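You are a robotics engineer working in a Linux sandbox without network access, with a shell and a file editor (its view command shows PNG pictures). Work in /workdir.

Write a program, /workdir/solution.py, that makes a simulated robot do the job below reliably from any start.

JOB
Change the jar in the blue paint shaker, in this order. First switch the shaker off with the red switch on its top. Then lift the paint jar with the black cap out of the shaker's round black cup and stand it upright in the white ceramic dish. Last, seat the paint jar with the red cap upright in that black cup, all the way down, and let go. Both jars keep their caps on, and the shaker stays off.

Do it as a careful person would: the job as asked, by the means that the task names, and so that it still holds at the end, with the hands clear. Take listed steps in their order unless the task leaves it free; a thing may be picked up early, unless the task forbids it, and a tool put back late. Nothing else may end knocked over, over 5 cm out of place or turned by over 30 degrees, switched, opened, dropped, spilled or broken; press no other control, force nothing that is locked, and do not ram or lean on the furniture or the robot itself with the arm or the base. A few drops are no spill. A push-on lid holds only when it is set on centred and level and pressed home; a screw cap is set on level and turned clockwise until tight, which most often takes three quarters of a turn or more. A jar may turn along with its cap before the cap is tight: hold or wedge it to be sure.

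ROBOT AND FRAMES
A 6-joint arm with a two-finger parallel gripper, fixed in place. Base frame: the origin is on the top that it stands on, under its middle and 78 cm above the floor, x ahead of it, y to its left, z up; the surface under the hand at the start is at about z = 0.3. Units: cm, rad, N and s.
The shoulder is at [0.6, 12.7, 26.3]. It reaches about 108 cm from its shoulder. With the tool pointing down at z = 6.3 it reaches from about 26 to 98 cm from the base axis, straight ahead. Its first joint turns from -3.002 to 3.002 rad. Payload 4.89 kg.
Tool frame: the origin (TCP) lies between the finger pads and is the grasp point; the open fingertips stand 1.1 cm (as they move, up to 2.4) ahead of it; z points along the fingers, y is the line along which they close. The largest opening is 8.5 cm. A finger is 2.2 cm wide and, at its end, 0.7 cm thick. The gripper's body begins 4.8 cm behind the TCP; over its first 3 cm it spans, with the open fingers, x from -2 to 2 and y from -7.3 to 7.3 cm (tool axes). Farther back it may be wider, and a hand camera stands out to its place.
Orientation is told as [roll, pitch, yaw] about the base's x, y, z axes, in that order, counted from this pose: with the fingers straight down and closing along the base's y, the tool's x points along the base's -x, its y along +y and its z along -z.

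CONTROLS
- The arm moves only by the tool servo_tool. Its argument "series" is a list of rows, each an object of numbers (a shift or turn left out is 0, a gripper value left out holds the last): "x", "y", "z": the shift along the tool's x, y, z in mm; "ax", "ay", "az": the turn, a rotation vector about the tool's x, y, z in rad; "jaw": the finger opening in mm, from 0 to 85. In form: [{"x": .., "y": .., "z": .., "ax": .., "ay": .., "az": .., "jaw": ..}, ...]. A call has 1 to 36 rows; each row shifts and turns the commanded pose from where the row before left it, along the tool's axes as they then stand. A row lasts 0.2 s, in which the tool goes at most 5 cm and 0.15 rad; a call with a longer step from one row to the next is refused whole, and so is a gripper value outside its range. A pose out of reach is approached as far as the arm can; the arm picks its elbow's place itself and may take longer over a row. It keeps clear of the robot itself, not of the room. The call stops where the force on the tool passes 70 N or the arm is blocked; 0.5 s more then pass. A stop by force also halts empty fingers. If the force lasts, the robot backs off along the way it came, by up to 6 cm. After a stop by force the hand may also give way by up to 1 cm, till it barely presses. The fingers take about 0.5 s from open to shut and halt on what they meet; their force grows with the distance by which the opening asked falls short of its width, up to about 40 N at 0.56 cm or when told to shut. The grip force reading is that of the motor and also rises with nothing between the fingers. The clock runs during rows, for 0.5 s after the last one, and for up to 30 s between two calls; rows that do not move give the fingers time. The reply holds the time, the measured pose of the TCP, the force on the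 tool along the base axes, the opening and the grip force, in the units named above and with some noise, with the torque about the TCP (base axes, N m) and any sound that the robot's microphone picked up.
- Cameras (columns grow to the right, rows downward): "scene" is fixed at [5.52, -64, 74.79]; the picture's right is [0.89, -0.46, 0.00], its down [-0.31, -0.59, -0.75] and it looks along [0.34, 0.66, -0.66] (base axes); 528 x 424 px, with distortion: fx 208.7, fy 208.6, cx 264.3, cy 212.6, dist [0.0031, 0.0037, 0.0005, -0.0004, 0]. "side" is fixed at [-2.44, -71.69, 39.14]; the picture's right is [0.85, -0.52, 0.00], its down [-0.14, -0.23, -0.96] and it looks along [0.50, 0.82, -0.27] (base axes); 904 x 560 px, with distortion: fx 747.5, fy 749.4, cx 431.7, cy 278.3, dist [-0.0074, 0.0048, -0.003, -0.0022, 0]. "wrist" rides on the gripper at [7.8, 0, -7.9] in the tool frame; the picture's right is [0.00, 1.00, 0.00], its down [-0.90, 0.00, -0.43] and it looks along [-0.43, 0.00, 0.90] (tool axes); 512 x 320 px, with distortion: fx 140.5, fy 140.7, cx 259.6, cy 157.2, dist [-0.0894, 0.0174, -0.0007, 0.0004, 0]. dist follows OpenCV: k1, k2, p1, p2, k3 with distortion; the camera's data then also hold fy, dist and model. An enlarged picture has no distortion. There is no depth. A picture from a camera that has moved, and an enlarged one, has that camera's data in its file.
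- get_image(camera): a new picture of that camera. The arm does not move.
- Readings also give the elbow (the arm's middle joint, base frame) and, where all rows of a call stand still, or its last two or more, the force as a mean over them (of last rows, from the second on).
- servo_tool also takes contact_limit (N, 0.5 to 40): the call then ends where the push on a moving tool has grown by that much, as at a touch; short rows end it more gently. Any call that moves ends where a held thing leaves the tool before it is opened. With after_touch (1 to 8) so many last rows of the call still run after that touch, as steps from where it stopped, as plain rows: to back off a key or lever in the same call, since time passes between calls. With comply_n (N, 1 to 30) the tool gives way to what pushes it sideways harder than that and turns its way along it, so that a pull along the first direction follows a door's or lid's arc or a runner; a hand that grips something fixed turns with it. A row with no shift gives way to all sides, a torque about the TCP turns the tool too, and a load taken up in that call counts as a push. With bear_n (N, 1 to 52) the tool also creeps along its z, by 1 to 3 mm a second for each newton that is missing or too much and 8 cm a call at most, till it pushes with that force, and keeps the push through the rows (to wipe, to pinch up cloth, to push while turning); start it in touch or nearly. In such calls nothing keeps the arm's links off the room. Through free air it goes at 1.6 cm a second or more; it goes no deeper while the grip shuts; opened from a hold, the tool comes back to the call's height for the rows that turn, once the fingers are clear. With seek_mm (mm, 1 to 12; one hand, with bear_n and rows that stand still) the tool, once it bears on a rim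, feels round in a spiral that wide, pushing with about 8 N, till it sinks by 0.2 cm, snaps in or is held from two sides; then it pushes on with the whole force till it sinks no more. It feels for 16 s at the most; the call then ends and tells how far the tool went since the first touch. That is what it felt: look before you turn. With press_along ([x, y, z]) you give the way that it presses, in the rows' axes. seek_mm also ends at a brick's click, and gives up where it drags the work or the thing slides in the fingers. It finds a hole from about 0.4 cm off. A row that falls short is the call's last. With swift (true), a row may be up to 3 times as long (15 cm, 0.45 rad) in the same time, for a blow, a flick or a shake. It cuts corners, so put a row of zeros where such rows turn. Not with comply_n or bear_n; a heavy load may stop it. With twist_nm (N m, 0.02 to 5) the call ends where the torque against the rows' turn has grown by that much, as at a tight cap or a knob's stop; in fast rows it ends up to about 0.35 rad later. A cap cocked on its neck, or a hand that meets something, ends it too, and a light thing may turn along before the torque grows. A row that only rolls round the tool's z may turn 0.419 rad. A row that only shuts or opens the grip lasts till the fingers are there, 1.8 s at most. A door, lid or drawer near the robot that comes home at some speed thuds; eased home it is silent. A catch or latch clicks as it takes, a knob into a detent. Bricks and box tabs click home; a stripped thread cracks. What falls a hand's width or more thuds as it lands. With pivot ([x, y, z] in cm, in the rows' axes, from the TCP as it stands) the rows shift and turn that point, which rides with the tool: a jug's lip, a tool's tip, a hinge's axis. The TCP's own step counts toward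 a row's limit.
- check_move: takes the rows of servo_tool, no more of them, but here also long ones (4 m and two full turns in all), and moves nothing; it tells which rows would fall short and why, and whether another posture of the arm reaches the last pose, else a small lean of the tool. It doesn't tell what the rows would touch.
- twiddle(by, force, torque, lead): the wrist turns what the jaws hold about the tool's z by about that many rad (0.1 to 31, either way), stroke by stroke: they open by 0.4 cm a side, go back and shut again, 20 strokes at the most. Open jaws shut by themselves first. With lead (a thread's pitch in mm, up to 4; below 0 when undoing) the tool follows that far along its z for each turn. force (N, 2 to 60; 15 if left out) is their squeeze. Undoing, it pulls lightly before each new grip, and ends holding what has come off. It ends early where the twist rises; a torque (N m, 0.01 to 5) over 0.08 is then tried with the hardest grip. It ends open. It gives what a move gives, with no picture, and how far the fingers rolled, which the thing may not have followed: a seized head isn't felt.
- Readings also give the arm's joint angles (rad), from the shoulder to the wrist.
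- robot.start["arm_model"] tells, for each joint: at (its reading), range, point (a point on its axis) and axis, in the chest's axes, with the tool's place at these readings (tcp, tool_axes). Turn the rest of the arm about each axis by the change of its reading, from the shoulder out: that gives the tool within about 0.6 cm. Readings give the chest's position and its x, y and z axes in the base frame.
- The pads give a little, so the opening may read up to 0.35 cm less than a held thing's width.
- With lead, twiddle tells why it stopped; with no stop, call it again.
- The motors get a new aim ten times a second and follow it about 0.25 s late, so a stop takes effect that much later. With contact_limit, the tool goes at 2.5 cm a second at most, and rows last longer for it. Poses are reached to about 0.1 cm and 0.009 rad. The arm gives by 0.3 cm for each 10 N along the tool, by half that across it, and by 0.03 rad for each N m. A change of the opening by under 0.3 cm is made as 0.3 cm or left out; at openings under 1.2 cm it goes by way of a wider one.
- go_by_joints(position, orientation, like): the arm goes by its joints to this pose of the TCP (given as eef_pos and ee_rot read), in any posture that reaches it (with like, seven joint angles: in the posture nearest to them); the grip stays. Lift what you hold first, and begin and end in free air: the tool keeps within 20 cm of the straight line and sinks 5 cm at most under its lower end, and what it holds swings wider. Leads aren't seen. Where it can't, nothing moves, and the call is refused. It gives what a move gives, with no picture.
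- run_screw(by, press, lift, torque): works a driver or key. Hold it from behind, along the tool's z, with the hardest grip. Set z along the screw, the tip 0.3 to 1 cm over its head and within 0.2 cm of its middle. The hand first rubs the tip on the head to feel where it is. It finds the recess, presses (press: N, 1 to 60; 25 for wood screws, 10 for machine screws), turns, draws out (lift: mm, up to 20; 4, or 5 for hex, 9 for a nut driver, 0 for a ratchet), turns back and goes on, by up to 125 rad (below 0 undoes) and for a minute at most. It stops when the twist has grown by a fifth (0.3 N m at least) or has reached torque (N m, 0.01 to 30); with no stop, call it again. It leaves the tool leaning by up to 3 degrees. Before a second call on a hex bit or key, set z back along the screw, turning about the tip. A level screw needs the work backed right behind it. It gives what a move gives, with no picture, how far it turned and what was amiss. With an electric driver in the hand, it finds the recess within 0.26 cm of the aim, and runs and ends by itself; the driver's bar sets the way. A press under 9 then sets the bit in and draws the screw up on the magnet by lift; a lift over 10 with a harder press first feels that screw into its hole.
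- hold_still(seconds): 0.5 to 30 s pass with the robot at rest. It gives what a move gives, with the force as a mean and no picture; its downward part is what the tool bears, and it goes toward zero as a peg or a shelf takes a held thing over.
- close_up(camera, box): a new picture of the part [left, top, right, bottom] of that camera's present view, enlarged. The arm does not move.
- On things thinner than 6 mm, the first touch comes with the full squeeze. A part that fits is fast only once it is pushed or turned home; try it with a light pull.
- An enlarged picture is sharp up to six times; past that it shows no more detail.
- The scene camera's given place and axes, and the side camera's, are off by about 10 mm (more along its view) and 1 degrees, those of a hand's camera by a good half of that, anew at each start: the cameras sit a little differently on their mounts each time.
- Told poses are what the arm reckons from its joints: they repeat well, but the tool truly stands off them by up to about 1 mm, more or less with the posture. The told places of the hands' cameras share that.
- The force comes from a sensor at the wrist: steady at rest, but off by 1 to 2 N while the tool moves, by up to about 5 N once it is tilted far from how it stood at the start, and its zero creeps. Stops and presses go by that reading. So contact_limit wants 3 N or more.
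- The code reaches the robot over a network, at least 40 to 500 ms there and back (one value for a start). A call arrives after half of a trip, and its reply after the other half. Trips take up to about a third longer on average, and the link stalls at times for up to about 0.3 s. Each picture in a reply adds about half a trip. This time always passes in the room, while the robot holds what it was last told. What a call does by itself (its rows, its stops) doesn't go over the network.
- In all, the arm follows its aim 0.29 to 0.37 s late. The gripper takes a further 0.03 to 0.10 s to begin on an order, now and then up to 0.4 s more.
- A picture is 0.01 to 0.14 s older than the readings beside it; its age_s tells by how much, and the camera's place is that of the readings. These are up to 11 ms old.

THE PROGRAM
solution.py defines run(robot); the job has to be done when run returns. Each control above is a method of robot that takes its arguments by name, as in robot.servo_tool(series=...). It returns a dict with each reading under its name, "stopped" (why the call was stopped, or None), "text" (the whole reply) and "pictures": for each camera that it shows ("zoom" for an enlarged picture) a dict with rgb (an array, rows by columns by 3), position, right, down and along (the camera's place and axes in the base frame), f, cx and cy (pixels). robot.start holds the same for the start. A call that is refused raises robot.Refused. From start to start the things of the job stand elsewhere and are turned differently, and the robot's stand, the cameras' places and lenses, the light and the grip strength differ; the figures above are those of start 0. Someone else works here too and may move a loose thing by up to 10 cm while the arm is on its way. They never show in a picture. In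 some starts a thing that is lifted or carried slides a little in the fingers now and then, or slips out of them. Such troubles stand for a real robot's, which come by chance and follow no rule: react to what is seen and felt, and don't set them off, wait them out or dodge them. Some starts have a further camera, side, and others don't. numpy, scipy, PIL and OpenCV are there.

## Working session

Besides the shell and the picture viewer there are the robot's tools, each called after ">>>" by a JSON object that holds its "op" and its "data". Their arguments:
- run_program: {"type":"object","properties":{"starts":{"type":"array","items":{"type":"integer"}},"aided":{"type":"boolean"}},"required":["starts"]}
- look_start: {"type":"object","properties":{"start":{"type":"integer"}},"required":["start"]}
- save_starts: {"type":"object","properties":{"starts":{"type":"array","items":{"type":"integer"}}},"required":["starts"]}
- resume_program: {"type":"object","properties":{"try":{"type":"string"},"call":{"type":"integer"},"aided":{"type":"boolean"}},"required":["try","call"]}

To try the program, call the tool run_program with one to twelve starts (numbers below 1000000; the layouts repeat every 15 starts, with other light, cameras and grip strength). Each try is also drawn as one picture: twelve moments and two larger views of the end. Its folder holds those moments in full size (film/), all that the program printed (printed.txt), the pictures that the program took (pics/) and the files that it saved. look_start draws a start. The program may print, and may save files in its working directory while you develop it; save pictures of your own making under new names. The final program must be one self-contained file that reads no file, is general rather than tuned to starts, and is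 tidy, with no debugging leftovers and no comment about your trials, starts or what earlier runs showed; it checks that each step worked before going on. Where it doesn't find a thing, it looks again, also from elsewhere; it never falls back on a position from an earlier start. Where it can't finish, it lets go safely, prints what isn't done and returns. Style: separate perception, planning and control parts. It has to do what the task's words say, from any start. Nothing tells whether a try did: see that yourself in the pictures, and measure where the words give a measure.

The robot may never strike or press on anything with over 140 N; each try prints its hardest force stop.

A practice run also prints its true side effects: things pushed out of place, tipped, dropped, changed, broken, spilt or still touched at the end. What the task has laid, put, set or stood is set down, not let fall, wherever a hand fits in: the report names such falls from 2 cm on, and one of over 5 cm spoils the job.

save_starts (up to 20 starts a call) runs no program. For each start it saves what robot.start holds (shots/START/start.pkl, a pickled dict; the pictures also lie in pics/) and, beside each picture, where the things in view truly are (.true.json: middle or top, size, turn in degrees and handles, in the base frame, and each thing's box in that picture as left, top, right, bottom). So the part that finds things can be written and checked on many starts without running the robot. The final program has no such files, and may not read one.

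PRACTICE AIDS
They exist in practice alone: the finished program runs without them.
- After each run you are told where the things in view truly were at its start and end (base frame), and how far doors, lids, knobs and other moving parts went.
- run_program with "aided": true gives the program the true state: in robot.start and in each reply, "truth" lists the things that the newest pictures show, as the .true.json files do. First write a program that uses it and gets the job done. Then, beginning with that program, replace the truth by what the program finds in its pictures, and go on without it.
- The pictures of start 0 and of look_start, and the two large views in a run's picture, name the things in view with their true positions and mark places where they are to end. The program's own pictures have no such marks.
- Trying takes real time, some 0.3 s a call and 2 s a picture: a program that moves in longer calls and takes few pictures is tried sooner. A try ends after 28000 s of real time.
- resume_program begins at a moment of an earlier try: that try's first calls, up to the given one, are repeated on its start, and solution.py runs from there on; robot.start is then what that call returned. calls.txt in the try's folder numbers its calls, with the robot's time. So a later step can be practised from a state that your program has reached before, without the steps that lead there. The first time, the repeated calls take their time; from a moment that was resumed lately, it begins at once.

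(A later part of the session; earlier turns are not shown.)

```bash
cd /workdir; ls; wc -l src/*.py; cat src/a_head.py; cat src/b_see.py
```

```text
armm.py
bench.py
cam.py
core.py
ds.py
dv.py
ed.py
lampfit.py
mk.sh
mounts.pkl
old
pics
runs
shots
show.py
solution.py
src
start0
t1.py
t10.py
t11.py
t12.py
t13.py
t14.py
t15.py
t16.py
t2.py
t3.py
t4.py
t5.py
t6.py
t7.py
t8.py
t9.py
t_cal.py
t_px.py
tr.py
v
   89 src/a_head.py
  361 src/b_see.py
  219 src/c_plan.py
  341 src/d_act.py
   58 src/z_dev.py
 1068 total
"""Changes the jar in the paint shaker.

Switches the shaker off, moves the black-capped jar from its cup to the dish and seats the
red-capped jar in the cup. Lengths are in cm and angles in rad. The shaker's frame has its
origin on the bench under the cup, its x toward the shaker's back and its z up.
"""
from functools import partial
from itertools import combinations

import cv2
import numpy as np
from numpy.linalg import norm
from scipy.ndimage import maximum_filter
from scipy.optimize import least_squares
from scipy.sparse import coo_matrix
from scipy.sparse.csgraph import dijkstra
from scipy.spatial.transform import Rotation

UP = np.array([0.0, 0.0, 1.0])

# Shapes of the things.
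HOUSING = np.array([[-7.1, -5.0, 0.0], [3.9, 5.0, 4.8]])
ROCKER = np.array([-5.05, -2.7, 5.3])
CUP_FLOOR, CUP_RIM = 5.6, 7.7
JAR_HEIGHT, JAR_RADIUS, CAP_RADIUS = 4.77, 1.75, 1.58
DISH_FLOOR, DISH_RIM, DISH_RADIUS = 0.4, 2.5, 5.0

# The bench, in the shaker's frame.
WALL_BEHIND_SHAKER = 11.0
OPEN_BENCH = np.array([[-65.0, -30.0, 0.0], [-25.0, 25.0, 0.0]])

# The robot: its stand in the base frame, and capsules round the hand and a held jar in the tool's frame.
STAND = np.array([[-10.5, -21.5, 0.0], [16.0, 12.0, 10.8]])
HAND_PARTS = [((3.7, 0, -11.5), (8.5, 0, -9.4), 2.4), ((-5, 0, -8), (-5, 0, -10.5), 2.2),
              ((0, -5.2, -5.5), (0, 5.2, -5.5), 2.2), ((0, -3.2, -1), (0, 3.2, -1), 1.6),
              ((0, 0, 1), (0.9, 0, 4), 1.9)]

# How a jar is held and carried.
GRIP_POINT = np.array([0.0, 0.0, 1.2])
GRIP_BELOW_TOP = 0.6
GRIP_LEAN = 0.25
CARRY_HEIGHT = 13.8
JAW_OPEN_MM = 54


class Trouble(Exception):
    """A part of the job did not go as it should."""


def unit(v):
    v = np.asarray(v, float)
    return v / norm(v, axis=-1, keepdims=True)


def wrapped(angle):
    return (angle + np.pi) % (2 * np.pi) - np.pi


def at_height(point, z):
    return np.array([point[0], point[1], z], float)


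def apart(a, b):
    """The level distance of two points."""
    return np.hypot(a[0] - b[0], a[1] - b[1])


def lattice(low, high, counts):
    return np.stack(np.meshgrid(*map(np.linspace, low, high, counts)), -1).reshape(-1, len(low))


def ring(radius, start=0.0, end=2 * np.pi, count=60):
    """Points of a level arc about the origin."""
    turn = start + (end - start) * (np.arange(count) + 0.5) / count
    return radius * np.stack([np.cos(turn), np.sin(turn), 0 * turn], -1)


class Frame:
    """Where a thing is, and how it is turned about the plumb line."""

    def __init__(self, origin, yaw=0.0):
        self.origin, self.yaw = np.array(origin, float), yaw
        self.axes = Rotation.from_euler("z", yaw).as_matrix()

    def to_base(self, points):
        return self.origin + np.asarray(points, float) @ self.axes.T

    def from_base(self, points):
        return (points - self.origin) @ self.axes


# ---------------------------------------------------------------- perception

class View:
    """A picture with the geometry of its camera; mount is a correction in the camera's own axes."""

    def __init__(self, picture, mount=(0.0,) * 6):
        self.rgb = np.ascontiguousarray(picture["rgb"])
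        self.size = np.array(self.rgb.shape[1::-1])
        told = np.array([picture["right"], picture["down"], picture["along"]], float).T
        self.place = picture["position"] + told @ mount[:3]
        self.axes = told @ Rotation.from_rotvec(mount[3:]).as_matrix()
        self.focal = np.array([picture["f"], picture.get("fy", picture["f"])])
        self.middle = np.array([picture["cx"], picture["cy"]]) - 0.5
        self.dist = np.array(picture.get("dist", np.zeros(5)), float)

    def project(self, points):
        local = (points - self.place) @ self.axes
        x, y = np.moveaxis(local[..., :2] / np.maximum(local[..., 2:], 1e-3), -1, 0)
        k1, k2, p1, p2, k3 = self.dist
        rr = np.minimum(x * x + y * y, 9.0)
        radial = 1 + rr * (k1 + rr * (k2 + rr * k3))
        bent = [x * radial + 2 * p1 * x * y + p2 * (rr + 2 * x * x),
                y * radial + p1 * (rr + 2 * y * y) + 2 * p2 * x * y]
        return np.clip(np.stack(bent, -1) * self.focal + self.middle, -9999, 9999)

    def sees(self, points, margin=0):
        pixels = self.project(points)
        return ((pixels >= margin) & (pixels <= self.size - 1 - margin)).all(-1)

    def sample(self, image, points):
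        """The image's values where a list or a table of points falls."""
        pixels = self.project(points).astype(np.float32)
        values = cv2.remap(image, pixels.reshape(len(pixels), -1, 2), None, cv2.INTER_LINEAR)
        return values.reshape(pixels.shape[:-1] + image.shape[2:])

    def log_colour(self, blur):
        return np.log(cv2.GaussianBlur(self.rgb.astype(np.float32), (0, 0), blur) + 10)

    def facing(self, point):
        """Axes at a point: level and toward the camera, across that, and up."""
        toward = unit(at_height(self.place - point, 0) + [1e-6, 0, 0])
        return np.c_[toward, np.cross(UP, toward), UP]

    def silhouette(self, points, count):
        """Points spread evenly along the outline of a convex body, given points of its surface."""
        pixels = self.project(points)
        hull = cv2.convexHull(pixels.astype(np.float32), returnPoints=False)[:, 0]
        hull = np.r_[hull, hull[0]]
        run = np.r_[0, np.cumsum(norm(np.diff(pixels[hull], axis=0), axis=1))]
        even = np.linspace(0, run[-1], count, endpoint=False)
        return np.array([np.interp(even, run, column) for column in points[hull].T]).T


class Edges:
    """Tells how well outlines follow the colour steps in a view."""

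    def __init__(self, view, blur):
        self.view, self.reach, self.image = view, 1.2 * blur, view.log_colour(blur)

    def score(self, outlines):
        """A value from 0 to 1 for each case; an outline is a table of points with a row for each case."""
        return np.concatenate([self._steps(outline) for outline in outlines], axis=1).mean(1)

    def _steps(self, outline):
        pixels = self.view.project(outline)
        along = np.gradient(pixels, axis=1)
        across = self.reach * along[..., ::-1] * [1, -1] / (norm(along, axis=-1, keepdims=True) + 1e-9)
        a, b = (cv2.remap(self.image, (pixels + side * across).astype(np.float32), None, cv2.INTER_LINEAR,
                          borderMode=cv2.BORDER_REPLICATE) for side in (1, -1))
        step = norm(a - b, axis=-1)
        return step / (step + 0.2) * ((pixels > 0) & (pixels < self.view.size - 1)).all(-1)


def best_of(score, rows):
    values = np.concatenate([score(part) for part in np.array_split(rows, len(rows) // 4000 + 1)])
    return rows[np.argmax(values)], values.max()


def climb(score, guess, span, counts=9, rounds=5):
    """The best parameters near a guess and their score, by ever finer grids; score takes rows of them."""
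    best, span = np.array(guess, float), np.array(span, float)
    for _ in range(rounds):
        counts = np.where(span > 0, counts, 1)
        best, value = best_of(score, lattice(best - span, best + span, counts))
        span, counts = span * 2.2 / np.maximum(counts - 1, 1), 5
    return best, value


def tints(view):
    """For each pixel, how much it looks like each of the job's colours."""
    def ramp(values, low, high):
        return np.clip((values - low) / (high - low), 0, 1).astype(np.float32)

    r, g, b = np.moveaxis(view.log_colour(0.7), -1, 0)
    return {"blue": ramp(b - r, -0.05, 0.15) * ramp(b - g, 0.45, 0.3),
            "red": ramp(r - g, 0.4, 0.65) * ramp(g - b, 0.85, 0.6),
            "black": ramp(np.maximum(r, b) - np.percentile(r, 80), -0.45, -0.7)}


def level_grid(middle, half, pitch):
    """A square table of points in the level plane through middle."""
    ticks = np.arange(-half, half + pitch / 2, pitch)
    x, y = np.meshgrid(ticks, ticks)
    return np.stack([x, y, 0 * x], -1) + middle


def peaks(values, grid, least, count):
    """The places of the highest local maxima, best first."""
    found = (values == maximum_filter(values, 11)) & (values > least)
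    return grid[found][np.argsort(-values[found])[:count]]


def correlate(values, kernel):
    return cv2.filter2D(values.astype(np.float32), -1, kernel.astype(np.float32), borderType=cv2.BORDER_CONSTANT)


def blobs(view, tint, radius, middle, half, count):
    """Places on middle's level where a tinted disc of about this radius stands out."""
    grid = level_grid(middle, half, radius / 4)
    plan, seen = view.sample(tint, grid), view.sees(grid)
    reach = norm(level_grid(0, 7, 1), axis=-1)
    inner, outer = (correlate(plan * seen, mask) / np.maximum(correlate(seen, mask), 0.6 * mask.sum())
                    for mask in (reach <= 3.6, (reach > 5) & (reach <= 7)))
    return peaks(inner - outer, grid, 0.2, count)


def circles(view, radius, middle, half, count):
    """Places on middle's level round which edges follow a circle of this radius."""
    grid = level_grid(middle, half, radius / 12)
    plan = np.log(cv2.GaussianBlur(view.sample(view.rgb, grid).astype(np.float32), (0, 0), 1.0) + 10)
    slope = np.gradient(plan, axis=1) + 1j * np.gradient(plan, axis=0)
    field = (slope ** 2).sum(-1) / ((abs(slope) ** 2).sum(-1) + 0.05 ** 2) * view.sees(grid, 3)
    spoke = level_grid(0, 14, 1) @ [1, 1j, 0]
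    band = np.clip(1.5 - abs(abs(spoke) - 12), 0, 1)
    kernel = np.exp(2j * np.angle(spoke)) * band / band.sum()
    return peaks(correlate(field.real, kernel.real) + correlate(field.imag, kernel.imag), grid, 0.35, count)


def placed(points, rows):
    """Points of a thing's own frame in the base frame, once for each row of (x, y, yaw)."""
    flat = (points[:, 0] + 1j * points[:, 1]) * np.exp(1j * rows[:, 2:3]) + rows[:, :1] + 1j * rows[:, 1:2]
    return np.stack([flat.real, flat.imag, np.broadcast_to(points[:, 2], flat.shape)], -1)


def shared_specks(first, second, grid):
    """Rays, each in its camera's axes, to specks that both views show near the grid's level."""
    def texture(view):
        grey = np.log(view.sample(view.rgb, grid).astype(np.float32).mean(2) + 10)
        band = cv2.GaussianBlur(grey, (0, 0), 1.2) - cv2.GaussianBlur(grey, (0, 0), 8)
        return (128 + 120 * np.tanh(5 * band)).astype(np.uint8)

    def flow(source, target, cells):
        return cv2.calcOpticalFlowPyrLK(source, target, cells, None, winSize=(21, 21), maxLevel=4)[0]

    a, b = texture(first), texture(second)
    shared = (first.sees(grid, 15) & second.sees(grid, 15)).astype(np.uint8)
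    corners = cv2.goodFeaturesToTrack(a, 250, 0.03, 10, mask=shared, blockSize=7)
    if corners is None:
        return np.zeros((2, 0, 3))
    found = flow(a, b, corners)
    good = norm(flow(b, a, found) - corners, axis=2)[:, 0] < 0.5
    steps = np.array([grid[0, 1], grid[1, 0]]) - grid[0, 0]
    return [(grid[0, 0] + cells[good, 0] @ steps - view.place) @ view.axes
            for view, cells in ((first, corners), (second, found))]


def fit_mount(pictures, spot):
    """How the wrist camera sits off its told place, from views of one spot; None if they disagree."""
    grid, mount = level_grid(spot, 18, 0.07), np.zeros(6)
    pairs = list(combinations(range(len(pictures)), 2))

    def misses(trial, specks):
        views = [View(picture, trial) for picture in pictures]
        gaps = [unit(np.cross(a @ views[i].axes.T, b @ views[j].axes.T)) @ (views[i].place - views[j].place)
                for (i, j), (a, b) in zip(pairs, specks)]
        return np.concatenate(gaps + [trial / [30, 30, 30, 0.6, 0.6, 0.6]])

    for _ in range(3):
        specks = [shared_specks(View(pictures[i], mount), View(pictures[j], mount), grid) for i, j in pairs]
        fit = least_squares(misses, mount, args=(specks,), loss="cauchy", f_scale=0.03,
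                            x_scale=[1, 1, 1, 0.03, 0.03, 0.03])
        mount = fit.x
    return mount if np.sum(abs(fit.fun) < 0.05) > max(60, 0.4 * len(fit.fun)) else None


def fit_shaker(view, guess):
    """The shaker's frame in a close-up, and how far its blue top, red rocker and black cup agree with it."""
    tint = tints(view)
    top = lattice((-6.2, -4.2, 4.7), (3.0, 4.2, 4.7), (7, 7, 1))
    parts = {"blue": top[(norm(top[:, :2], axis=1) > 2.9) & (norm(top - ROCKER, axis=1) > 1.6)],
             "red": ROCKER + lattice((-0.6, -0.4, 0), (0.6, 0.4, 0), (3, 2, 1)),
             "black": ring(1.9, count=10) + 6.5 * UP}

    def shares(rows):
        return np.array([view.sample(tint[name], placed(points, rows)).mean(1) for name, points in parts.items()])

    cases = lattice((-5, -5, -np.pi), (5, 5, np.pi), (21, 21, 49)) + at_height(guess, 0)
    best = best_of(lambda rows: [2, 1, 1] @ shares(rows), cases)[0]
    ball = np.vstack([ring(0.7 * np.cos(a), count=16) + 0.7 * np.sin(a) * UP for a in np.linspace(-1.5, 1.5, 9)])
    housing = (lattice(HOUSING[0] + 0.7, HOUSING[1] - 0.7, (2, 2, 2))[:, None] + ball).reshape(-1, 3)
    rocker = ROCKER + lattice((-1.0, -0.62, -0.5), (1.0, 0.62, 0.1), (2, 2, 2))
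    for blur, span in ((3.0, (0.9, 0.9, 0.15)), (1.3, (0.25, 0.25, 0.04))):
        edges, frame = Edges(view, blur), Frame(at_height(best, 0), best[2])
        outlines = [frame.from_base(view.silhouette(frame.to_base(body), count))
                    for body, count in ((housing, 80), (rocker, 20))]
        best = climb(lambda rows: edges.score([placed(line, rows) for line in outlines]), best, span, rounds=4)[0]
    return Frame(at_height(best, 0), best[2]), shares(best[None]).prod()


def fit_cup(view, guess):
    """The middle of the cup's mouth, from the near sides of its rim and its foot; None if they don't show."""
    axes, edges = view.facing(guess), Edges(view, 1.2)
    arcs = [(ring(radius, -half, half, count) + z * UP) @ axes.T for radius, z, half, count in
            ((2.33, CUP_RIM, 1.9, 40), (1.95, CUP_RIM, 1.5, 30), (2.33, 5.33, 1.3, 30))]
    best, fit = climb(lambda rows: edges.score([arc + rows[:, None] for arc in arcs]),
                      at_height(guess, 0), (0.7, 0.7, 0), 29)
    return at_height(best, CUP_RIM) if fit > 0.3 else None


def fit_cap(view, colour, guess, aside, rise):
    """The middle of a level cap's top within aside of the guess's ray and rise of its height, or None."""
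    axes = view.facing(guess)
    axes[:, 2] = (view.place - guess) / (view.place - guess)[2]
    rim, disc = ring(CAP_RADIUS), np.vstack([ring(0.6, count=6), ring(1.3, count=14)])
    tint = tints(view)[colour]

    def score(edges, rows):
        tops = (guess + rows @ axes.T)[:, None]
        return edges.score([tops + rim]) + 0.3 * view.sample(tint, tops + disc).mean(1)

    coarse, fine = Edges(view, 2.2), Edges(view, 1.2)
    span = np.array([aside, aside, rise])
    best = climb(lambda rows: score(coarse, rows), np.zeros(3), span, 2 * (span / [0.2, 0.2, 0.6]).astype(int) + 3, 2)[0]
    top = guess + axes @ climb(lambda rows: score(fine, rows), best, (0.15, 0.15, 0.5), 7)[0]
    on, inside, outside = fine.score([top + np.array([1, 0.85, 1.15])[:, None, None] * rim])
    return top if on - (inside + outside) / 2 > 0.2 and view.sample(tint, top + disc).mean() > 0.6 else None


def fit_held_jar(view, guess, hinge):
    """The middle of a gripped jar's top and the jar's axis; it can tip only about the level hinge."""
    axes = np.c_[np.cross(hinge, UP), hinge, UP]
    to_near_side = view.facing(guess).T @ axes
    outlines = [ring(CAP_RADIUS, count=48)] + [(ring(radius, -1.2, 1.2, 20) - drop * UP) @ to_near_side
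                                               for radius, drop in ((1.66, 1.43), (1.75, 2.86), (1.78, 4.32))]

    def score(edges, rows):
        tipped = Rotation.from_rotvec(rows[:, 3:] * [0, -1, 0]).as_matrix()
        fit = edges.score([guess + (line @ tipped + rows[:, None, :3]) @ axes.T for line in outlines])
        return fit - 0.15 * abs(rows[:, 3])

    coarse, fine = Edges(view, 2.5), Edges(view, 1.2)
    rough = [climb(lambda rows: score(coarse, rows), np.zeros(4), span, rounds=2)[0]
             for span in ((0.6, 0.3, 1.0, 0), (0.8, 0.3, 1.0, 0.4))]
    fits = [climb(lambda rows: score(fine, rows), row, (0.25, 0.1, 0.25, 0.05), 7, 4) for row in rough]
    best = max(fits, key=lambda fit: fit[1])[0]
    return guess + axes @ best[:3], Rotation.from_rotvec(best[3] * hinge).apply(UP)


def fit_rim(view, guess, half_arc, span):
    """The middle of the dish's floor, if the part of its rim toward the camera shows; else None."""
    edges, arc = Edges(view, 1.5), ring(DISH_RADIUS, -half_arc, half_arc) @ view.facing(guess).T
    best, fit = climb(lambda rows: edges.score([rows[:, None] + arc]), at_height(guess, DISH_RIM), (span, span, 0), 15)
    return at_height(best, DISH_FLOOR) if fit > 0.62 else None


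def fit_dish(view, guess):
    """The middle of the dish's floor in a close-up, if a white bowl of its size is there; else None."""
    colour = view.log_colour(1.0)
    for middle in circles(view, DISH_RADIUS, at_height(guess, DISH_RIM), 9, 2):
        r, g, b = np.percentile(view.sample(colour, np.vstack([ring(3.2), ring(4.0)]) + middle - UP), 65, axis=0)
        around = np.median(view.sample(colour, ring(7.5) + at_height(middle, 0))[:, 2])
        if -0.5 < b - r < 0.15 and abs(r - g) < 0.22 and b > around + 0.05:
            return fit_rim(view, middle, np.pi, 0.5)
    return None


class Eyes:
    """Takes pictures and finds the job's things in them; a finder gives None where it finds nothing."""

    def __init__(self, robot, arm):
        self.robot, self.arm = robot, arm
        self.cameras = sorted(robot.start["pictures"], key=lambda name: name != "wrist")
        self.mounts = {camera: np.zeros(6) for camera in self.cameras}
        wrist = View(robot.start["pictures"]["wrist"])
        self.wrist_in_tool = arm.in_tool(wrist.place), arm.axes.T @ wrist.axes

    def look(self, camera="wrist"):
        return View(self.robot.get_image(camera=camera)["pictures"][camera], self.mounts[camera])

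    def enlarged(self, point, half, camera="wrist"):
        """An enlarged picture that shows the room for about half cm above and below a point."""
        picture = dict(self.robot.start["pictures"][camera])
        if camera == "wrist":
            place, axes = self.wrist_in_tool
            picture["position"] = self.arm.in_base(place)
            picture["right"], picture["down"], picture["along"] = (self.arm.axes @ axes).T
        view = View(picture, self.mounts[camera])
        share = 2.2 * half * view.focal[1] / norm(point - view.place) / view.size[1]
        reach = np.clip(share, 1 / 6, 1) * view.size / 2
        middle = np.clip(view.project(point), reach, view.size - reach)
        box = [int(round(side)) for side in np.r_[middle - reach, middle + reach]]
        return self.robot.close_up(camera=camera, box=box)["pictures"]["zoom"]

    def close_up(self, point, half, camera="wrist"):
        return View(self.enlarged(point, half, camera), self.mounts[camera])

    @staticmethod
    def _area(near, z):
        """Middle and half width of the level square to search: round a thing's last place, or all within reach."""
        return (z * UP, 100) if near is None else (at_height(near.origin, z), 22)

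    def weighed_shaker(self, camera, near=None):
        """The shaker's frame, and a weight for how sure its place is."""
        view = self.look(camera)
        for place in blobs(view, tints(view)["blue"], 5.5, *self._area(near, 4), count=4):
            frame, fit = fit_shaker(self.close_up(place + UP, 9, camera), place)
            if fit > 0.2:
                sight = view.place - place
                return frame, (fit * sight[2] / (sight @ sight)) ** 2
        return None, 0.0

    def shaker(self, camera, near=None):
        return self.weighed_shaker(camera, near)[0]

    def cup(self, shaker):
        return fit_cup(self.close_up(shaker.to_base(7 * UP), 4.5), shaker.to_base(CUP_RIM * UP))

    def dish(self, camera, near=None):
        for place in circles(self.look(camera), DISH_RADIUS, *self._area(near, DISH_RIM), count=3):
            middle = fit_dish(self.close_up(place, 10, camera), place)
            if middle is not None:
                return Frame(middle)
        return None

    def cap(self, colour, guess):
        """The top of a standing jar that is expected close under the hand."""
        return fit_cap(self.close_up(guess - UP, 4.5), colour, guess, 1.0, 1.2)

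    def jar(self, colour, camera, near=None):
        """A standing jar, as a frame at the middle of its top."""
        top = None if near is None else self.cap(colour, near.origin)
        if top is not None:
            return Frame(top)
        view = self.look(camera)
        for z in (JAR_HEIGHT, CUP_FLOOR + JAR_HEIGHT):
            for place in blobs(view, tints(view)[colour], JAR_RADIUS, *self._area(near, z), count=3):
                top = fit_cap(self.close_up(place, 5, camera), colour, place, 2.0, 0 if near is None else 2.8)
                if top is not None:
                    return Frame(top)
        return None

    def held_jar(self, colour):
        """The foot and the axis of the jar in the fingers."""
        guess = self.arm.in_base(GRIP_POINT) + GRIP_BELOW_TOP * UP
        view = self.close_up(guess - 2.5 * UP, 4.5)
        top, axis = fit_held_jar(view, guess, unit(at_height(self.arm.axes[:, 1], 0)))
        if view.sample(tints(view)[colour], top + ring(1.0)).mean() < 0.3:
            return None
        return top - JAR_HEIGHT * axis, axis
```

```bash
cd /workdir; cat src/c_plan.py; cat src/d_act.py
```

```text
# ---------------------------------------------------------------- planning

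def tool_axes(yaw, lean):
    """The tool's axes when its fingers lean from plumb toward the heading yaw."""
    yaw, lean = np.broadcast_arrays(yaw, lean)
    ahead = np.stack([np.cos(yaw), np.sin(yaw), 0 * yaw], -1)
    y = np.cross(UP, ahead)
    z = np.sin(lean)[..., None] * ahead - np.cos(lean)[..., None] * UP
    return np.stack([np.cross(y, z), y, z], -1)


class Pose:
    """A place of the TCP, with the hand's heading and its lean away from plumb."""

    def __init__(self, place, yaw, lean=0.0):
        self.place, self.yaw, self.lean = np.array(place, float), yaw, lean

    @classmethod
    def gripping(cls, point, yaw, lean, in_tool=GRIP_POINT):
        """The pose that brings a point given in the tool's frame to a point of the room."""
        return cls(point - tool_axes(yaw, lean) @ in_tool, yaw, lean)

    @property
    def axes(self):
        return tool_axes(self.yaw, self.lean)

    def shifted(self, by):
        return Pose(self.place + by, self.yaw, self.lean)

    def row(self):
        return np.r_[self.place, self.yaw, self.lean]


def beads(corners, radius, gap=3.0):
    """Spheres (x, y, z, radius) strung along a line of corners."""
    corners = np.array(corners, float)
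    runs = [np.linspace(a, b, int(norm(b - a) / gap) + 1, endpoint=False)
            for a, b in zip(corners, corners[1:])]
    middles = np.vstack(runs + [corners[-1:]])
    return np.c_[middles, np.full(len(middles), radius)]


def bench_obstacles():
    """What stands or hangs above carrying height at the bench, as spheres in the shaker's frame."""
    mouth, axis = np.array([-21.5, 8.0, 52.5]), unit([0.40, -0.17, 0.90])
    a = unit(np.cross(axis, [0, 1, 0]))
    turn = np.linspace(0, 2 * np.pi, 13)[:, None]
    rim = mouth + 1.4 * axis + 4.5 * (np.cos(turn) * a + np.sin(turn) * np.cross(axis, a))
    lamp = [beads(rim, 1.9), beads([mouth + 4 * axis], 5.2), beads([mouth + 8 * axis, mouth + 11 * axis], 2.8),
            beads([(-15.5, 5.5, 62), (4.4, -24.3, 47.4), (4, -25, 5)], 1.8, 4.0)]
    lens = [(-45.7, 55), (-45.7, 43.1), (-44.7, 40.8), (-42.4, 39.8),
            (-37.2, 39.8), (-34.9, 40.8), (-33.9, 43.1), (-33.9, 55)]
    magnifier = [beads([(x, y, 47.4) for x, y in lens], 1.6), beads([(-49.4, 45.5, 47.4), (-49.4, 52, 47.4)], 0.7),
                 beads([(-29.4, 48.8, 48.5), (1, 59, 55)], 2.5, 4.0)]
    pots = [beads([(-26, -25, 6), (-14, -25, 6), (-10, -25, 11)], 3.6, 6.0)]
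    truck_cab = [beads([(-41, 35, 5.5)], 5.5)]
    return np.vstack(lamp + magnifier + pots + truck_cab)


class Planner:
    """Keeps the links and the hand off the bench's obstacles, the wall and the robot's own stand."""

    def __init__(self, start, shaker):
        model = start["arm_model"]
        joint = np.array(model["point"]) + start["chest position"]
        side = np.array(model["axis"][1])
        across = lambda v: norm(v - (v @ side) * side)
        self.shoulder = joint[0]
        self.offsets = [(joint[i] - joint[0]) @ side for i in (1, 4, 5)]
        self.upper, self.fore = across(joint[3] - joint[1]), across(joint[4] - joint[3])
        self.link = abs((joint[6] - joint[5]) @ model["axis"][5])
        self.hand = norm(np.array(model["tcp"]) - model["point"][6]) + abs(joint[5][2] - joint[6][2])
        self.roll_range = model["range"][6]
        self.anchor(shaker)

    def anchor(self, shaker):
        self.shaker = shaker
        self.spheres = bench_obstacles()
        self.spheres[:, :3] = shaker.to_base(self.spheres[:, :3])

    def bearing(self, place):
        return np.arctan2(place[1] - self.shoulder[1], place[0] - self.shoulder[0])

    def _links(self, rows):
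        """Capsules of arm and hand at each pose, and whether the joints reach it."""
        axes = tool_axes(rows[:, 3], rows[:, 4])
        at = lambda *p: rows[:, :3] + axes @ np.array(p, float)
        out_upper, out_fore, out_wrist = self.offsets
        wrist = at(0, 0, -self.hand)
        rel = wrist - self.shoulder
        radius = np.hypot(rel[:, 0], rel[:, 1])
        swing = np.arctan2(rel[:, 1], rel[:, 0]) - np.arcsin(out_wrist / np.maximum(radius, out_wrist))
        ahead = np.c_[np.cos(swing), np.sin(swing), 0 * swing]
        side = np.cross(UP, ahead)
        link = unit(np.cross(axes[:, :, 2], side))
        knee = wrist - self.link * link
        far, high = ((knee - self.shoulder) * ahead).sum(1), knee[:, 2] - self.shoulder[2]
        span = np.hypot(far, high)
        cosine = (self.upper ** 2 + span ** 2 - self.fore ** 2) / (2 * self.upper * span)
        rise = (np.arctan2(high, far) + np.arccos(np.clip(cosine, -1, 1)))[:, None]
        elbow = self.shoulder + self.upper * (np.cos(rise) * ahead + np.sin(rise) * UP)
        arm = [(self.shoulder + out_upper * side, elbow + out_upper * side, 5.0),
               (elbow + (out_upper + 1) * side, elbow + (out_fore + 2) * side, 5.5),
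               (elbow + out_fore * side, knee + (out_fore - out_wrist) * side, 3.8),
               (knee + (out_fore - out_wrist - 2) * side, knee, 4.0),
               (knee - link, wrist + link, 4.0)]
        hand = [(at(0, 0, -self.hand - 2), at(0, 0, -7), 4.0)] + [(at(*a), at(*b), r) for a, b, r in HAND_PARTS]
        roll = swing - rows[:, 3]
        reached = (radius > 27) & (span < self.upper + self.fore - 3) \
            & (roll > self.roll_range[0] + 0.3) & (roll < self.roll_range[1] - 0.3)
        return arm, hand, reached

    def clearances(self, rows):
        """Per pose the least gap of the robot to the obstacles, and of the hand to wall and stand."""
        rows = np.atleast_2d(rows)
        arm, hand, reached = self._links(rows)
        middles, radii = self.spheres[:, :3], self.spheres[:, 3]
        above, beside = np.full(len(rows), 99.0), np.full(len(rows), 99.0)
        for a, b, radius in arm + hand:
            v = b - a
            vv = (v * v).sum(1)[:, None]
            wv = v @ middles.T - (a * v).sum(1)[:, None]
            ww = (middles ** 2).sum(1) - 2 * a @ middles.T + (a * a).sum(1)[:, None]
            t = np.clip(wv / vv, 0, 1)
            gap = np.sqrt(np.maximum(ww - 2 * t * wv + t * t * vv, 0)) - radii
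            above = np.minimum(above, gap.min(1) - radius)
        for a, b, radius in hand:
            for point in (a, (a + b) / 2, b):
                stand = norm(np.maximum(np.maximum(STAND[0] - point, point - STAND[1]), 0), axis=1)
                body = np.hypot(*(point - self.shoulder)[:, :2].T) - 9.0
                wall = WALL_BEHIND_SHAKER - self.shaker.from_base(point)[:, 0]
                beside = np.minimum(beside, np.minimum(np.minimum(stand, body), wall) - radius)
        return np.where(reached, above, -9.0), beside

    def clearance(self, rows):
        return np.minimum(*self.clearances(rows))

    def has_room(self, pose):
        return self.clearance(pose.row())[0] > -0.3

    def _toll(self, rows):
        return 1 + 60 * np.exp(-np.clip(self.clearance(rows), -6, None) / 1.5)

    def grip_pose(self, point, turn=0.0):
        """A pose that grips at a point, headed so that there is room there and at carrying height."""
        wanted = self.bearing(point) + turn
        yaws = self.bearing(point) + np.radians(np.arange(-120, 121, 10))
        toll = sum(self._toll(np.array([Pose.gripping(p, yaw, GRIP_LEAN).row() for yaw in yaws]))
                   for p in (point, at_height(point, max(point[2], CARRY_HEIGHT))))
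        return Pose.gripping(point, yaws[np.argmin(toll + 2 * (yaws - wanted) ** 2)], GRIP_LEAN)

    def hover_pose(self, thing):
        return self.grip_pose(at_height(thing.origin, CARRY_HEIGHT))

    def switch_pose(self, shaker, z=13.5):
        """A plumb pose whose shut fingertips are over the rocker's front end, which bears the O."""
        bearing = self.bearing(shaker.origin)
        return Pose(shaker.to_base(at_height(ROCKER - [1.5, 0, 0], z)), bearing + wrapped(shaker.yaw - bearing))

    def lookouts(self, count=3):
        """For a few roomy spots over the open bench, poses that view the spot from different sides."""
        def poses(spot):
            return [Pose(spot + z * UP, self.bearing(spot) + turn, lean)
                    for turn, lean, z in ((-0.8, 0, 24), (0, 0.45, 18), (0.8, 0, 24), (0, -0.2, 17))]

        spots = self.shaker.to_base(lattice(*OPEN_BENCH, (9, 12, 1)))
        toll = np.array([self._toll(np.array([pose.row() for pose in poses(spot)])).max() for spot in spots])
        cost = toll + 0.03 * norm(spots - spots.mean(0), axis=1) + 0.03 * abs(norm(spots[:, :2], axis=1) - 55)
        chosen = []
        for i in np.argsort(cost):
            if toll[i] < 8 and all(apart(spots[i], other) > 15 for other in chosen):
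                chosen.append(spots[i])
        return [poses(spot) for spot in chosen[:count]]

    def route(self, a, b, step=2.0):
        """Poses from a to b, never lower than both, that trade length against room."""
        def posed(places):
            da, db = norm(places - a.place, axis=1), norm(places - b.place, axis=1)
            t = (da / (da + db + 1e-9))[:, None]
            return np.c_[places, (1 - t) * a.row()[3:] + t * b.row()[3:]]

        def cost(p, q):
            n = int(norm(q - p)) + 2
            return self._toll(posed(np.linspace(p, q, 2 * n + 1)[1::2])).mean() * norm(q - p)

        if norm(b.place - a.place) < 3 * step:
            return [b]
        low = np.minimum(a.place, b.place) - [14, 14, 0]
        high = np.maximum(a.place, b.place) + [14, 14, 3]
        ticks = [a.place[i] + step * np.arange(np.ceil((low[i] - a.place[i]) / step),
                                               np.floor((high[i] - a.place[i]) / step) + 1) for i in range(3)]
        grid = np.stack(np.meshgrid(*ticks, indexing="ij"), -1)
        cell = np.arange(grid[..., 0].size).reshape(grid.shape[:3])
        grid = grid.reshape(-1, 3)
        toll = self._toll(posed(grid))
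        edges = []
        for move in np.array(list(np.ndindex(3, 3, 3))[14:]) - 1:
            i, j = (cell[tuple(slice(max(0, -k), n - max(0, k)) for k, n in zip(way, cell.shape))].ravel()
                    for way in (move, -move))
            edges.append((norm(move) * (toll[i] + toll[j]), i, j))
        weight, i, j = map(np.concatenate, zip(*edges))
        here, goal = (int(np.argmin(norm(grid - p.place, axis=1))) for p in (a, b))
        graph = coo_matrix((weight, (i, j)), shape=(len(grid),) * 2).tocsr()
        toward = dijkstra(graph, directed=False, indices=goal, return_predecessors=True)[1]
        places = [a.place]
        while here != goal:
            here = toward[here]
            places.append(grid[here])
        places[-1] = b.place
        spent = np.r_[0, np.cumsum([cost(p, q) for p, q in zip(places, places[1:])])]
        corners, i = [a.place], 0
        while i < len(places) - 1:
            i = next(j for j in range(len(places) - 1, i, -1)
                     if cost(places[i], places[j]) <= 1.02 * (spent[j] - spent[i]) + 1e-6)
            corners.append(places[i])
        dense = np.vstack([np.linspace(p, q, int(norm(q - p) / step) + 2)[1:] for p, q in zip(corners, corners[1:])])
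        return [Pose(r[:3], r[3], r[4]) for r in posed(dense)]


# ---------------------------------------------------------------- control

class Arm:
    """Moves the hand, and notices where a move falls short or a jar leaves the fingers."""

    def __init__(self, robot):
        self.robot, self.reading = robot, robot.start
        self.holding = self.wary = False

    @property
    def axes(self):
        return Rotation.from_euler("xyz", self.reading["ee_rot"]).as_matrix() @ np.diag([-1.0, 1.0, -1.0])

    @property
    def pose(self):
        _, y, z = self.axes.T
        joints = self.reading["joint angles"]
        wound = joints[0] - joints[-1]
        yaw = wound + wrapped(np.arctan2(-y[0], y[1]) - wound)
        return Pose(self.reading["eef_pos"], yaw, np.arctan2(z[0] * np.cos(yaw) + z[1] * np.sin(yaw), -z[2]))

    def in_base(self, point):
        return self.reading["eef_pos"] + self.axes @ point

    def in_tool(self, point):
        return (point - self.reading["eef_pos"]) @ self.axes

    def servo(self, rows, **options):
        self.reading = self.robot.servo_tool(series=rows, **options)
        self._check_hold()
        return self.reading["stopped"]

    def wait(self, seconds):
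        self.reading = self.robot.hold_still(seconds=seconds)
        self._check_hold()

    def _check_hold(self):
        if self.holding and self.reading["opening"] < 2.5:
            self.holding = False
            raise Trouble("the jar slipped out of the fingers")

    def _rows(self, poses, speed, eased):
        """Servo rows along the poses at a speed in cm/s."""
        path = np.array([pose.row() for pose in [self.pose] + poses])
        legs = np.diff(path, axis=0)
        needs = np.maximum(norm(legs[:, :3], axis=1) / (0.2 * speed), norm(legs[:, 3:], axis=1) / 0.12)
        run = np.r_[0, np.cumsum(needs + 1e-9)]
        pace = np.ones(int(run[-1]) + 1)
        if eased and len(pace) > 2:
            pace = np.r_[1 / 3, 2 / 3, pace[2:], 2 / 3, 1 / 3]
        stations = np.array([np.interp(np.cumsum(pace) / pace.sum() * run[-1], run, column) for column in path.T]).T
        rows, place, axes = [], path[0, :3], self.axes
        for station in stations:
            next_axes = tool_axes(*station[3:])
            step = np.r_[10 * (station[:3] - place) @ axes, Rotation.from_matrix(axes.T @ next_axes).as_rotvec()]
            rows.append(dict(zip(("x", "y", "z", "ax", "ay", "az"), map(float, step))))
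            place, axes = station[:3], next_axes
        return rows

    def _run(self, rows, **options):
        """Runs rows, as many to a call as it takes; tells whether one was stopped."""
        return any(self.servo(rows[i:i + 36], **options) for i in range(0, len(rows), 36))

    def _check_arrival(self, pose):
        miss = self.pose.row() - pose.row()
        if norm(miss[:3]) > 0.8 or norm(miss[3:]) > 0.08:
            raise Trouble("the arm did not get to its aim")

    def move(self, poses, speed=12.0):
        """Goes through free air; once something has been in the way, only at a feeling pace."""
        start = self.pose
        rows = self._rows(poses, 2.5 if self.wary else speed, eased=not self.wary)
        if self._run(rows, **({"contact_limit": 10} if self.wary else {})):
            self.wary, here = True, self.pose
            passed = int(np.argmin([norm(pose.place - here.place) for pose in poses]))
            self._run(self._rows(([start] + poses)[passed::-1][:3], 4.0, eased=True))
            raise Trouble("the arm was stopped on its way")
        self._check_arrival(poses[-1])

    def feel(self, poses, force, speed):
        """Goes slowly along poses; tells whether it touched something before the last."""
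        touched = self._run(self._rows(poses, speed, eased=False), contact_limit=force)
        if not touched:
            self._check_arrival(poses[-1])
        return touched

    def creep(self, *poses):
        """Goes slowly among things, none of which it should touch."""
        if self.feel(list(poses), 8, speed=2.5):
            raise Trouble("the hand met something")

    def rise_to(self, z):
        """Goes straight up until the grip point is at least this high."""
        missing = z - self.in_base(GRIP_POINT)[2]
        if missing > 0.3:
            self.move([self.pose.shifted(missing * UP)], speed=6)

    def jaws(self, opening_mm):
        self.holding = False
        self.servo([{"jaw": opening_mm}, {}, {}])

    def grip_jar(self):
        self.jaws(0)
        if not 2.9 < self.reading["opening"] < 3.7:
            raise Trouble("the fingers did not close on the jar")
        self.holding = True

    def seek_down(self):
        """Bears lightly downward and feels round for the hole under what it holds."""
        self.servo([{}, {}], bear_n=8, seek_mm=5, press_along=[float(part) for part in -UP @ self.axes])


class Job:
    """The steps of the job; each looks before it acts and checks what it did."""

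    def __init__(self, robot):
        self.start, self.arm = robot.start, Arm(robot)
        self.eyes = Eyes(robot, self.arm)
        self.planner = None
        self.finders = {"shaker": self.eyes.shaker, "dish": self.eyes.dish,
                        "black jar": partial(self.eyes.jar, "black"), "red jar": partial(self.eyes.jar, "red")}
        self.seen = {}
        self.last_taken = None

    # Getting about and finding things.

    def travel(self, pose):
        self.arm.rise_to(CARRY_HEIGHT - 1.5)
        self.arm.move(self.planner.route(self.arm.pose, pose))

    def first_sight_of_shaker(self):
        """The shaker's frame as all cameras see it from the start; the hand turns if none does."""
        for turn in (0.0, 0.5, -1.0):
            if turn:
                here = self.arm.pose
                self.arm.creep(Pose(here.place, here.yaw + turn, here.lean))
            sights = [self.eyes.weighed_shaker(camera) for camera in self.eyes.cameras]
            best = max(sights, key=lambda sight: sight[1])[0]
            if best is not None:
                frames, weights = zip(*[(f, w) for f, w in sights if w > 0 and apart(f.origin, best.origin) < 12])
                origin = np.average([frame.origin for frame in frames], axis=0, weights=weights)
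                return Frame(origin, best.yaw + np.median([wrapped(frame.yaw - best.yaw) for frame in frames]))
        raise Trouble("the shaker is not to be seen")

    def calibrate(self):
        """Finds how the wrist camera sits, by viewing a spot of the open bench from several sides."""
        for poses in self.planner.lookouts():
            self.travel(Pose(poses[0].place, self.arm.pose.yaw, self.arm.pose.lean))
            spot, pictures = at_height(poses[0].place, 0.2), []
            for pose in poses:
                self.arm.move([pose])
                self.arm.wait(0.5)
                pictures.append(self.eyes.enlarged(spot, pose.place[2] / 2 + 4))
            mount = fit_mount(pictures, spot)
            if mount is not None:
                self.eyes.mounts["wrist"] = mount
                return
        raise Trouble("the wrist camera could not be calibrated")

    def sightings(self, name):
        """Looks for a thing with every camera, first from here and then from the lookouts."""
        for pose in [None] + [pose for poses in self.planner.lookouts() for pose in poses[::2]]:
            if pose is not None:
                self.travel(pose)
            for camera in self.eyes.cameras:
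                thing = self.finders[name](camera)
                if thing is not None and self.planner.has_room(self.planner.hover_pose(thing)):
                    yield thing
        raise Trouble(f"the {name} is not to be seen")

    def approach(self, name, pose_at=None):
        """Goes over a thing, following it if it has been moved, and gives it as seen from there."""
        pose_at = pose_at or self.planner.hover_pose
        sightings, hint = self.sightings(name), self.seen.pop(name, None)
        for _ in range(12):
            if hint is None or not self.planner.has_room(pose_at(hint)):
                hint = next(sightings)
            self.seen[name] = hint
            self.travel(pose_at(hint))
            thing = self.finders[name]("wrist", hint)
            if thing is not None and apart(thing.origin, hint.origin) < 2:
                self.seen[name] = thing
                return thing
            hint = thing
        raise Trouble(f"the {name} is not where it was seen")

    def cup(self):
        middle = self.eyes.cup(self.seen["shaker"])
        if middle is None:
            raise Trouble("the cup is not to be seen")
        return middle

    # Handling a jar.

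    def pick_up(self, colour):
        """Finds a jar, takes it by its cap and lifts it to carrying height."""
        top = self.approach(f"{colour} jar").origin
        yaw = self.planner.grip_pose(top - GRIP_BELOW_TOP * UP).yaw
        self.travel(Pose.gripping(at_height(top, CARRY_HEIGHT), yaw, GRIP_LEAN))
        self.arm.creep(Pose.gripping(top + 2.6 * UP, yaw, GRIP_LEAN))
        top = self.eyes.cap(colour, top)
        if top is None:
            raise Trouble(f"the {colour} cap is not under the hand")
        self.arm.creep(*[Pose.gripping(top + z * UP, yaw, GRIP_LEAN) for z in (2.0, -GRIP_BELOW_TOP)])
        between = self.eyes.cap(colour, top)
        if between is None or apart(between, top) > 0.7:
            raise Trouble(f"the {colour} cap is not between the fingers")
        self.arm.grip_jar()
        self.last_taken = colour, top - JAR_HEIGHT * UP
        self.arm.creep(self.arm.pose.shifted(2.6 * UP))
        self.arm.rise_to(CARRY_HEIGHT)

    def held_foot(self, colour):
        """Where the held jar's foot is, after leaning the hand to set right a jar that has tipped."""
        for _ in range(3):
            grip, here = self.arm.in_base(GRIP_POINT), self.arm.pose
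            held = self.eyes.held_jar(colour)
            if held is None:
                raise Trouble(f"the {colour} jar is not seen in the fingers")
            foot, axis = held
            tipped = axis @ [np.cos(here.yaw), np.sin(here.yaw), 0]
            if abs(tipped) < 0.12:
                return foot
            self.arm.creep(Pose.gripping(grip, here.yaw, np.clip(here.lean + tipped, -0.4, 0.8)))
        raise Trouble(f"the {colour} jar hangs askew in the fingers")

    def bring_foot(self, colour, aim):
        shift = aim - self.held_foot(colour)
        self.arm.creep(self.arm.pose.shifted(at_height(shift, 0)), self.arm.pose.shifted(shift))

    def lower_onto(self, colour, floor):
        """Lowers the held jar until it touches; tells whether its foot is then on that floor."""
        drop = self.held_foot(colour)[2] - floor + 0.8
        touched = self.arm.feel([self.arm.pose.shifted(-drop * UP)], 5, speed=1.2)
        return touched and self.held_foot(colour)[2] < floor + 0.8

    def let_go(self, colour):
        self.seen[f"{colour} jar"] = Frame(self.arm.in_base(GRIP_POINT) + GRIP_BELOW_TOP * UP)
        self.arm.jaws(JAW_OPEN_MM)
        self.arm.creep(self.arm.pose.shifted(2.6 * UP))

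    def set_in_dish(self, colour):
        dish = self.approach("dish").origin
        self.bring_foot(colour, at_height(dish, DISH_RIM + 1.0))
        if fit_rim(self.eyes.close_up(dish, 9), dish, 1.5, 0.6) is None:
            raise Trouble("the dish is not under the jar")
        if not self.lower_onto(colour, DISH_FLOOR):
            raise Trouble("the jar did not come to rest on the dish's floor")
        self.let_go(colour)

    def set_in_cup(self, colour):
        self.approach("shaker")
        self.bring_foot(colour, self.cup() + 0.9 * UP)
        for _ in range(3):
            miss = at_height(self.cup() - self.held_foot(colour), 0)
            if norm(miss) < 0.08:
                break
            self.arm.creep(self.arm.pose.shifted(miss))
        if not self.lower_onto(colour, CUP_FLOOR):
            self.arm.seek_down()
            if not self.lower_onto(colour, CUP_FLOOR):
                raise Trouble("the jar does not go down into the cup")
        self.let_go(colour)

    def check_stands(self, colour, floor, leeway):
        """Makes sure that a jar stands upright under the hand, with its foot near that point."""
        top = self.eyes.cap(colour, floor + JAR_HEIGHT * UP)
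        if top is None or apart(top, floor) > leeway or abs(top[2] - JAR_HEIGHT - floor[2]) > 0.5:
            raise Trouble(f"the {colour} jar does not stand where it should")

    # The steps.

    def survey(self):
        if self.planner is None:
            self.seen["shaker"] = self.first_sight_of_shaker()
            self.planner = Planner(self.start, self.seen["shaker"])
        self.calibrate()
        for name in ("dish", "red jar"):
            self.seen[name] = next(self.sightings(name))

    def switch_off(self):
        self.arm.jaws(0)
        shaker = self.approach("shaker", self.planner.switch_pose)
        if apart(shaker.origin, self.planner.shaker.origin) < 5:
            self.planner.anchor(shaker)
        self.arm.creep(self.planner.switch_pose(shaker, 9.0))
        pressed = self.arm.feel([self.planner.switch_pose(shaker, 7.0)], 8, speed=0.8)
        self.arm.move([self.planner.switch_pose(shaker)], speed=6)
        self.arm.jaws(JAW_OPEN_MM)
        if not pressed:
            raise Trouble("the fingers did not meet the switch")
        self.check_still()
        self.seen["black jar"] = Frame(at_height(shaker.origin, CUP_FLOOR + JAR_HEIGHT))

    def check_still(self):
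        """Makes sure that the cup keeps its place over uneven spans of time."""
        cups = []
        for seconds in (0.8, 0.54, 0.61):
            self.arm.wait(seconds)
            cups.append(self.cup())
        if max(apart(a, b) for a, b in combinations(cups, 2)) > 0.1:
            raise Trouble("the shaker still runs")

    def move_black_jar(self):
        if not self.arm.holding:
            self.pick_up("black")
        self.set_in_dish("black")
        self.check_stands("black", self.seen["dish"].origin, 1.2)

    def seat_red_jar(self):
        if not self.arm.holding:
            self.pick_up("red")
        self.set_in_cup("red")
        self.check_stands("red", at_height(self.cup(), CUP_FLOOR), 0.6)
        self.check_still()

    def back_off(self):
        if not self.arm.holding:
            self.arm.jaws(JAW_OPEN_MM)
        self.arm.rise_to(CARRY_HEIGHT)


def run(robot):
    job = Job(robot)
    steps = [("find the way about the bench", job.survey), ("switch the shaker off", job.switch_off),
             ("stand the black jar in the dish", job.move_black_jar), ("seat the red jar in the cup", job.seat_red_jar)]
    for name, step in steps:
        for attempt in range(2):
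            try:
                step()
                break
            except Trouble as trouble:
                print(f"{name}: {trouble}")
                job.back_off()
        else:
            print("Not done:", name)
            return
    job.arm.rise_to(CARRY_HEIGHT)
    print("Done.")
```

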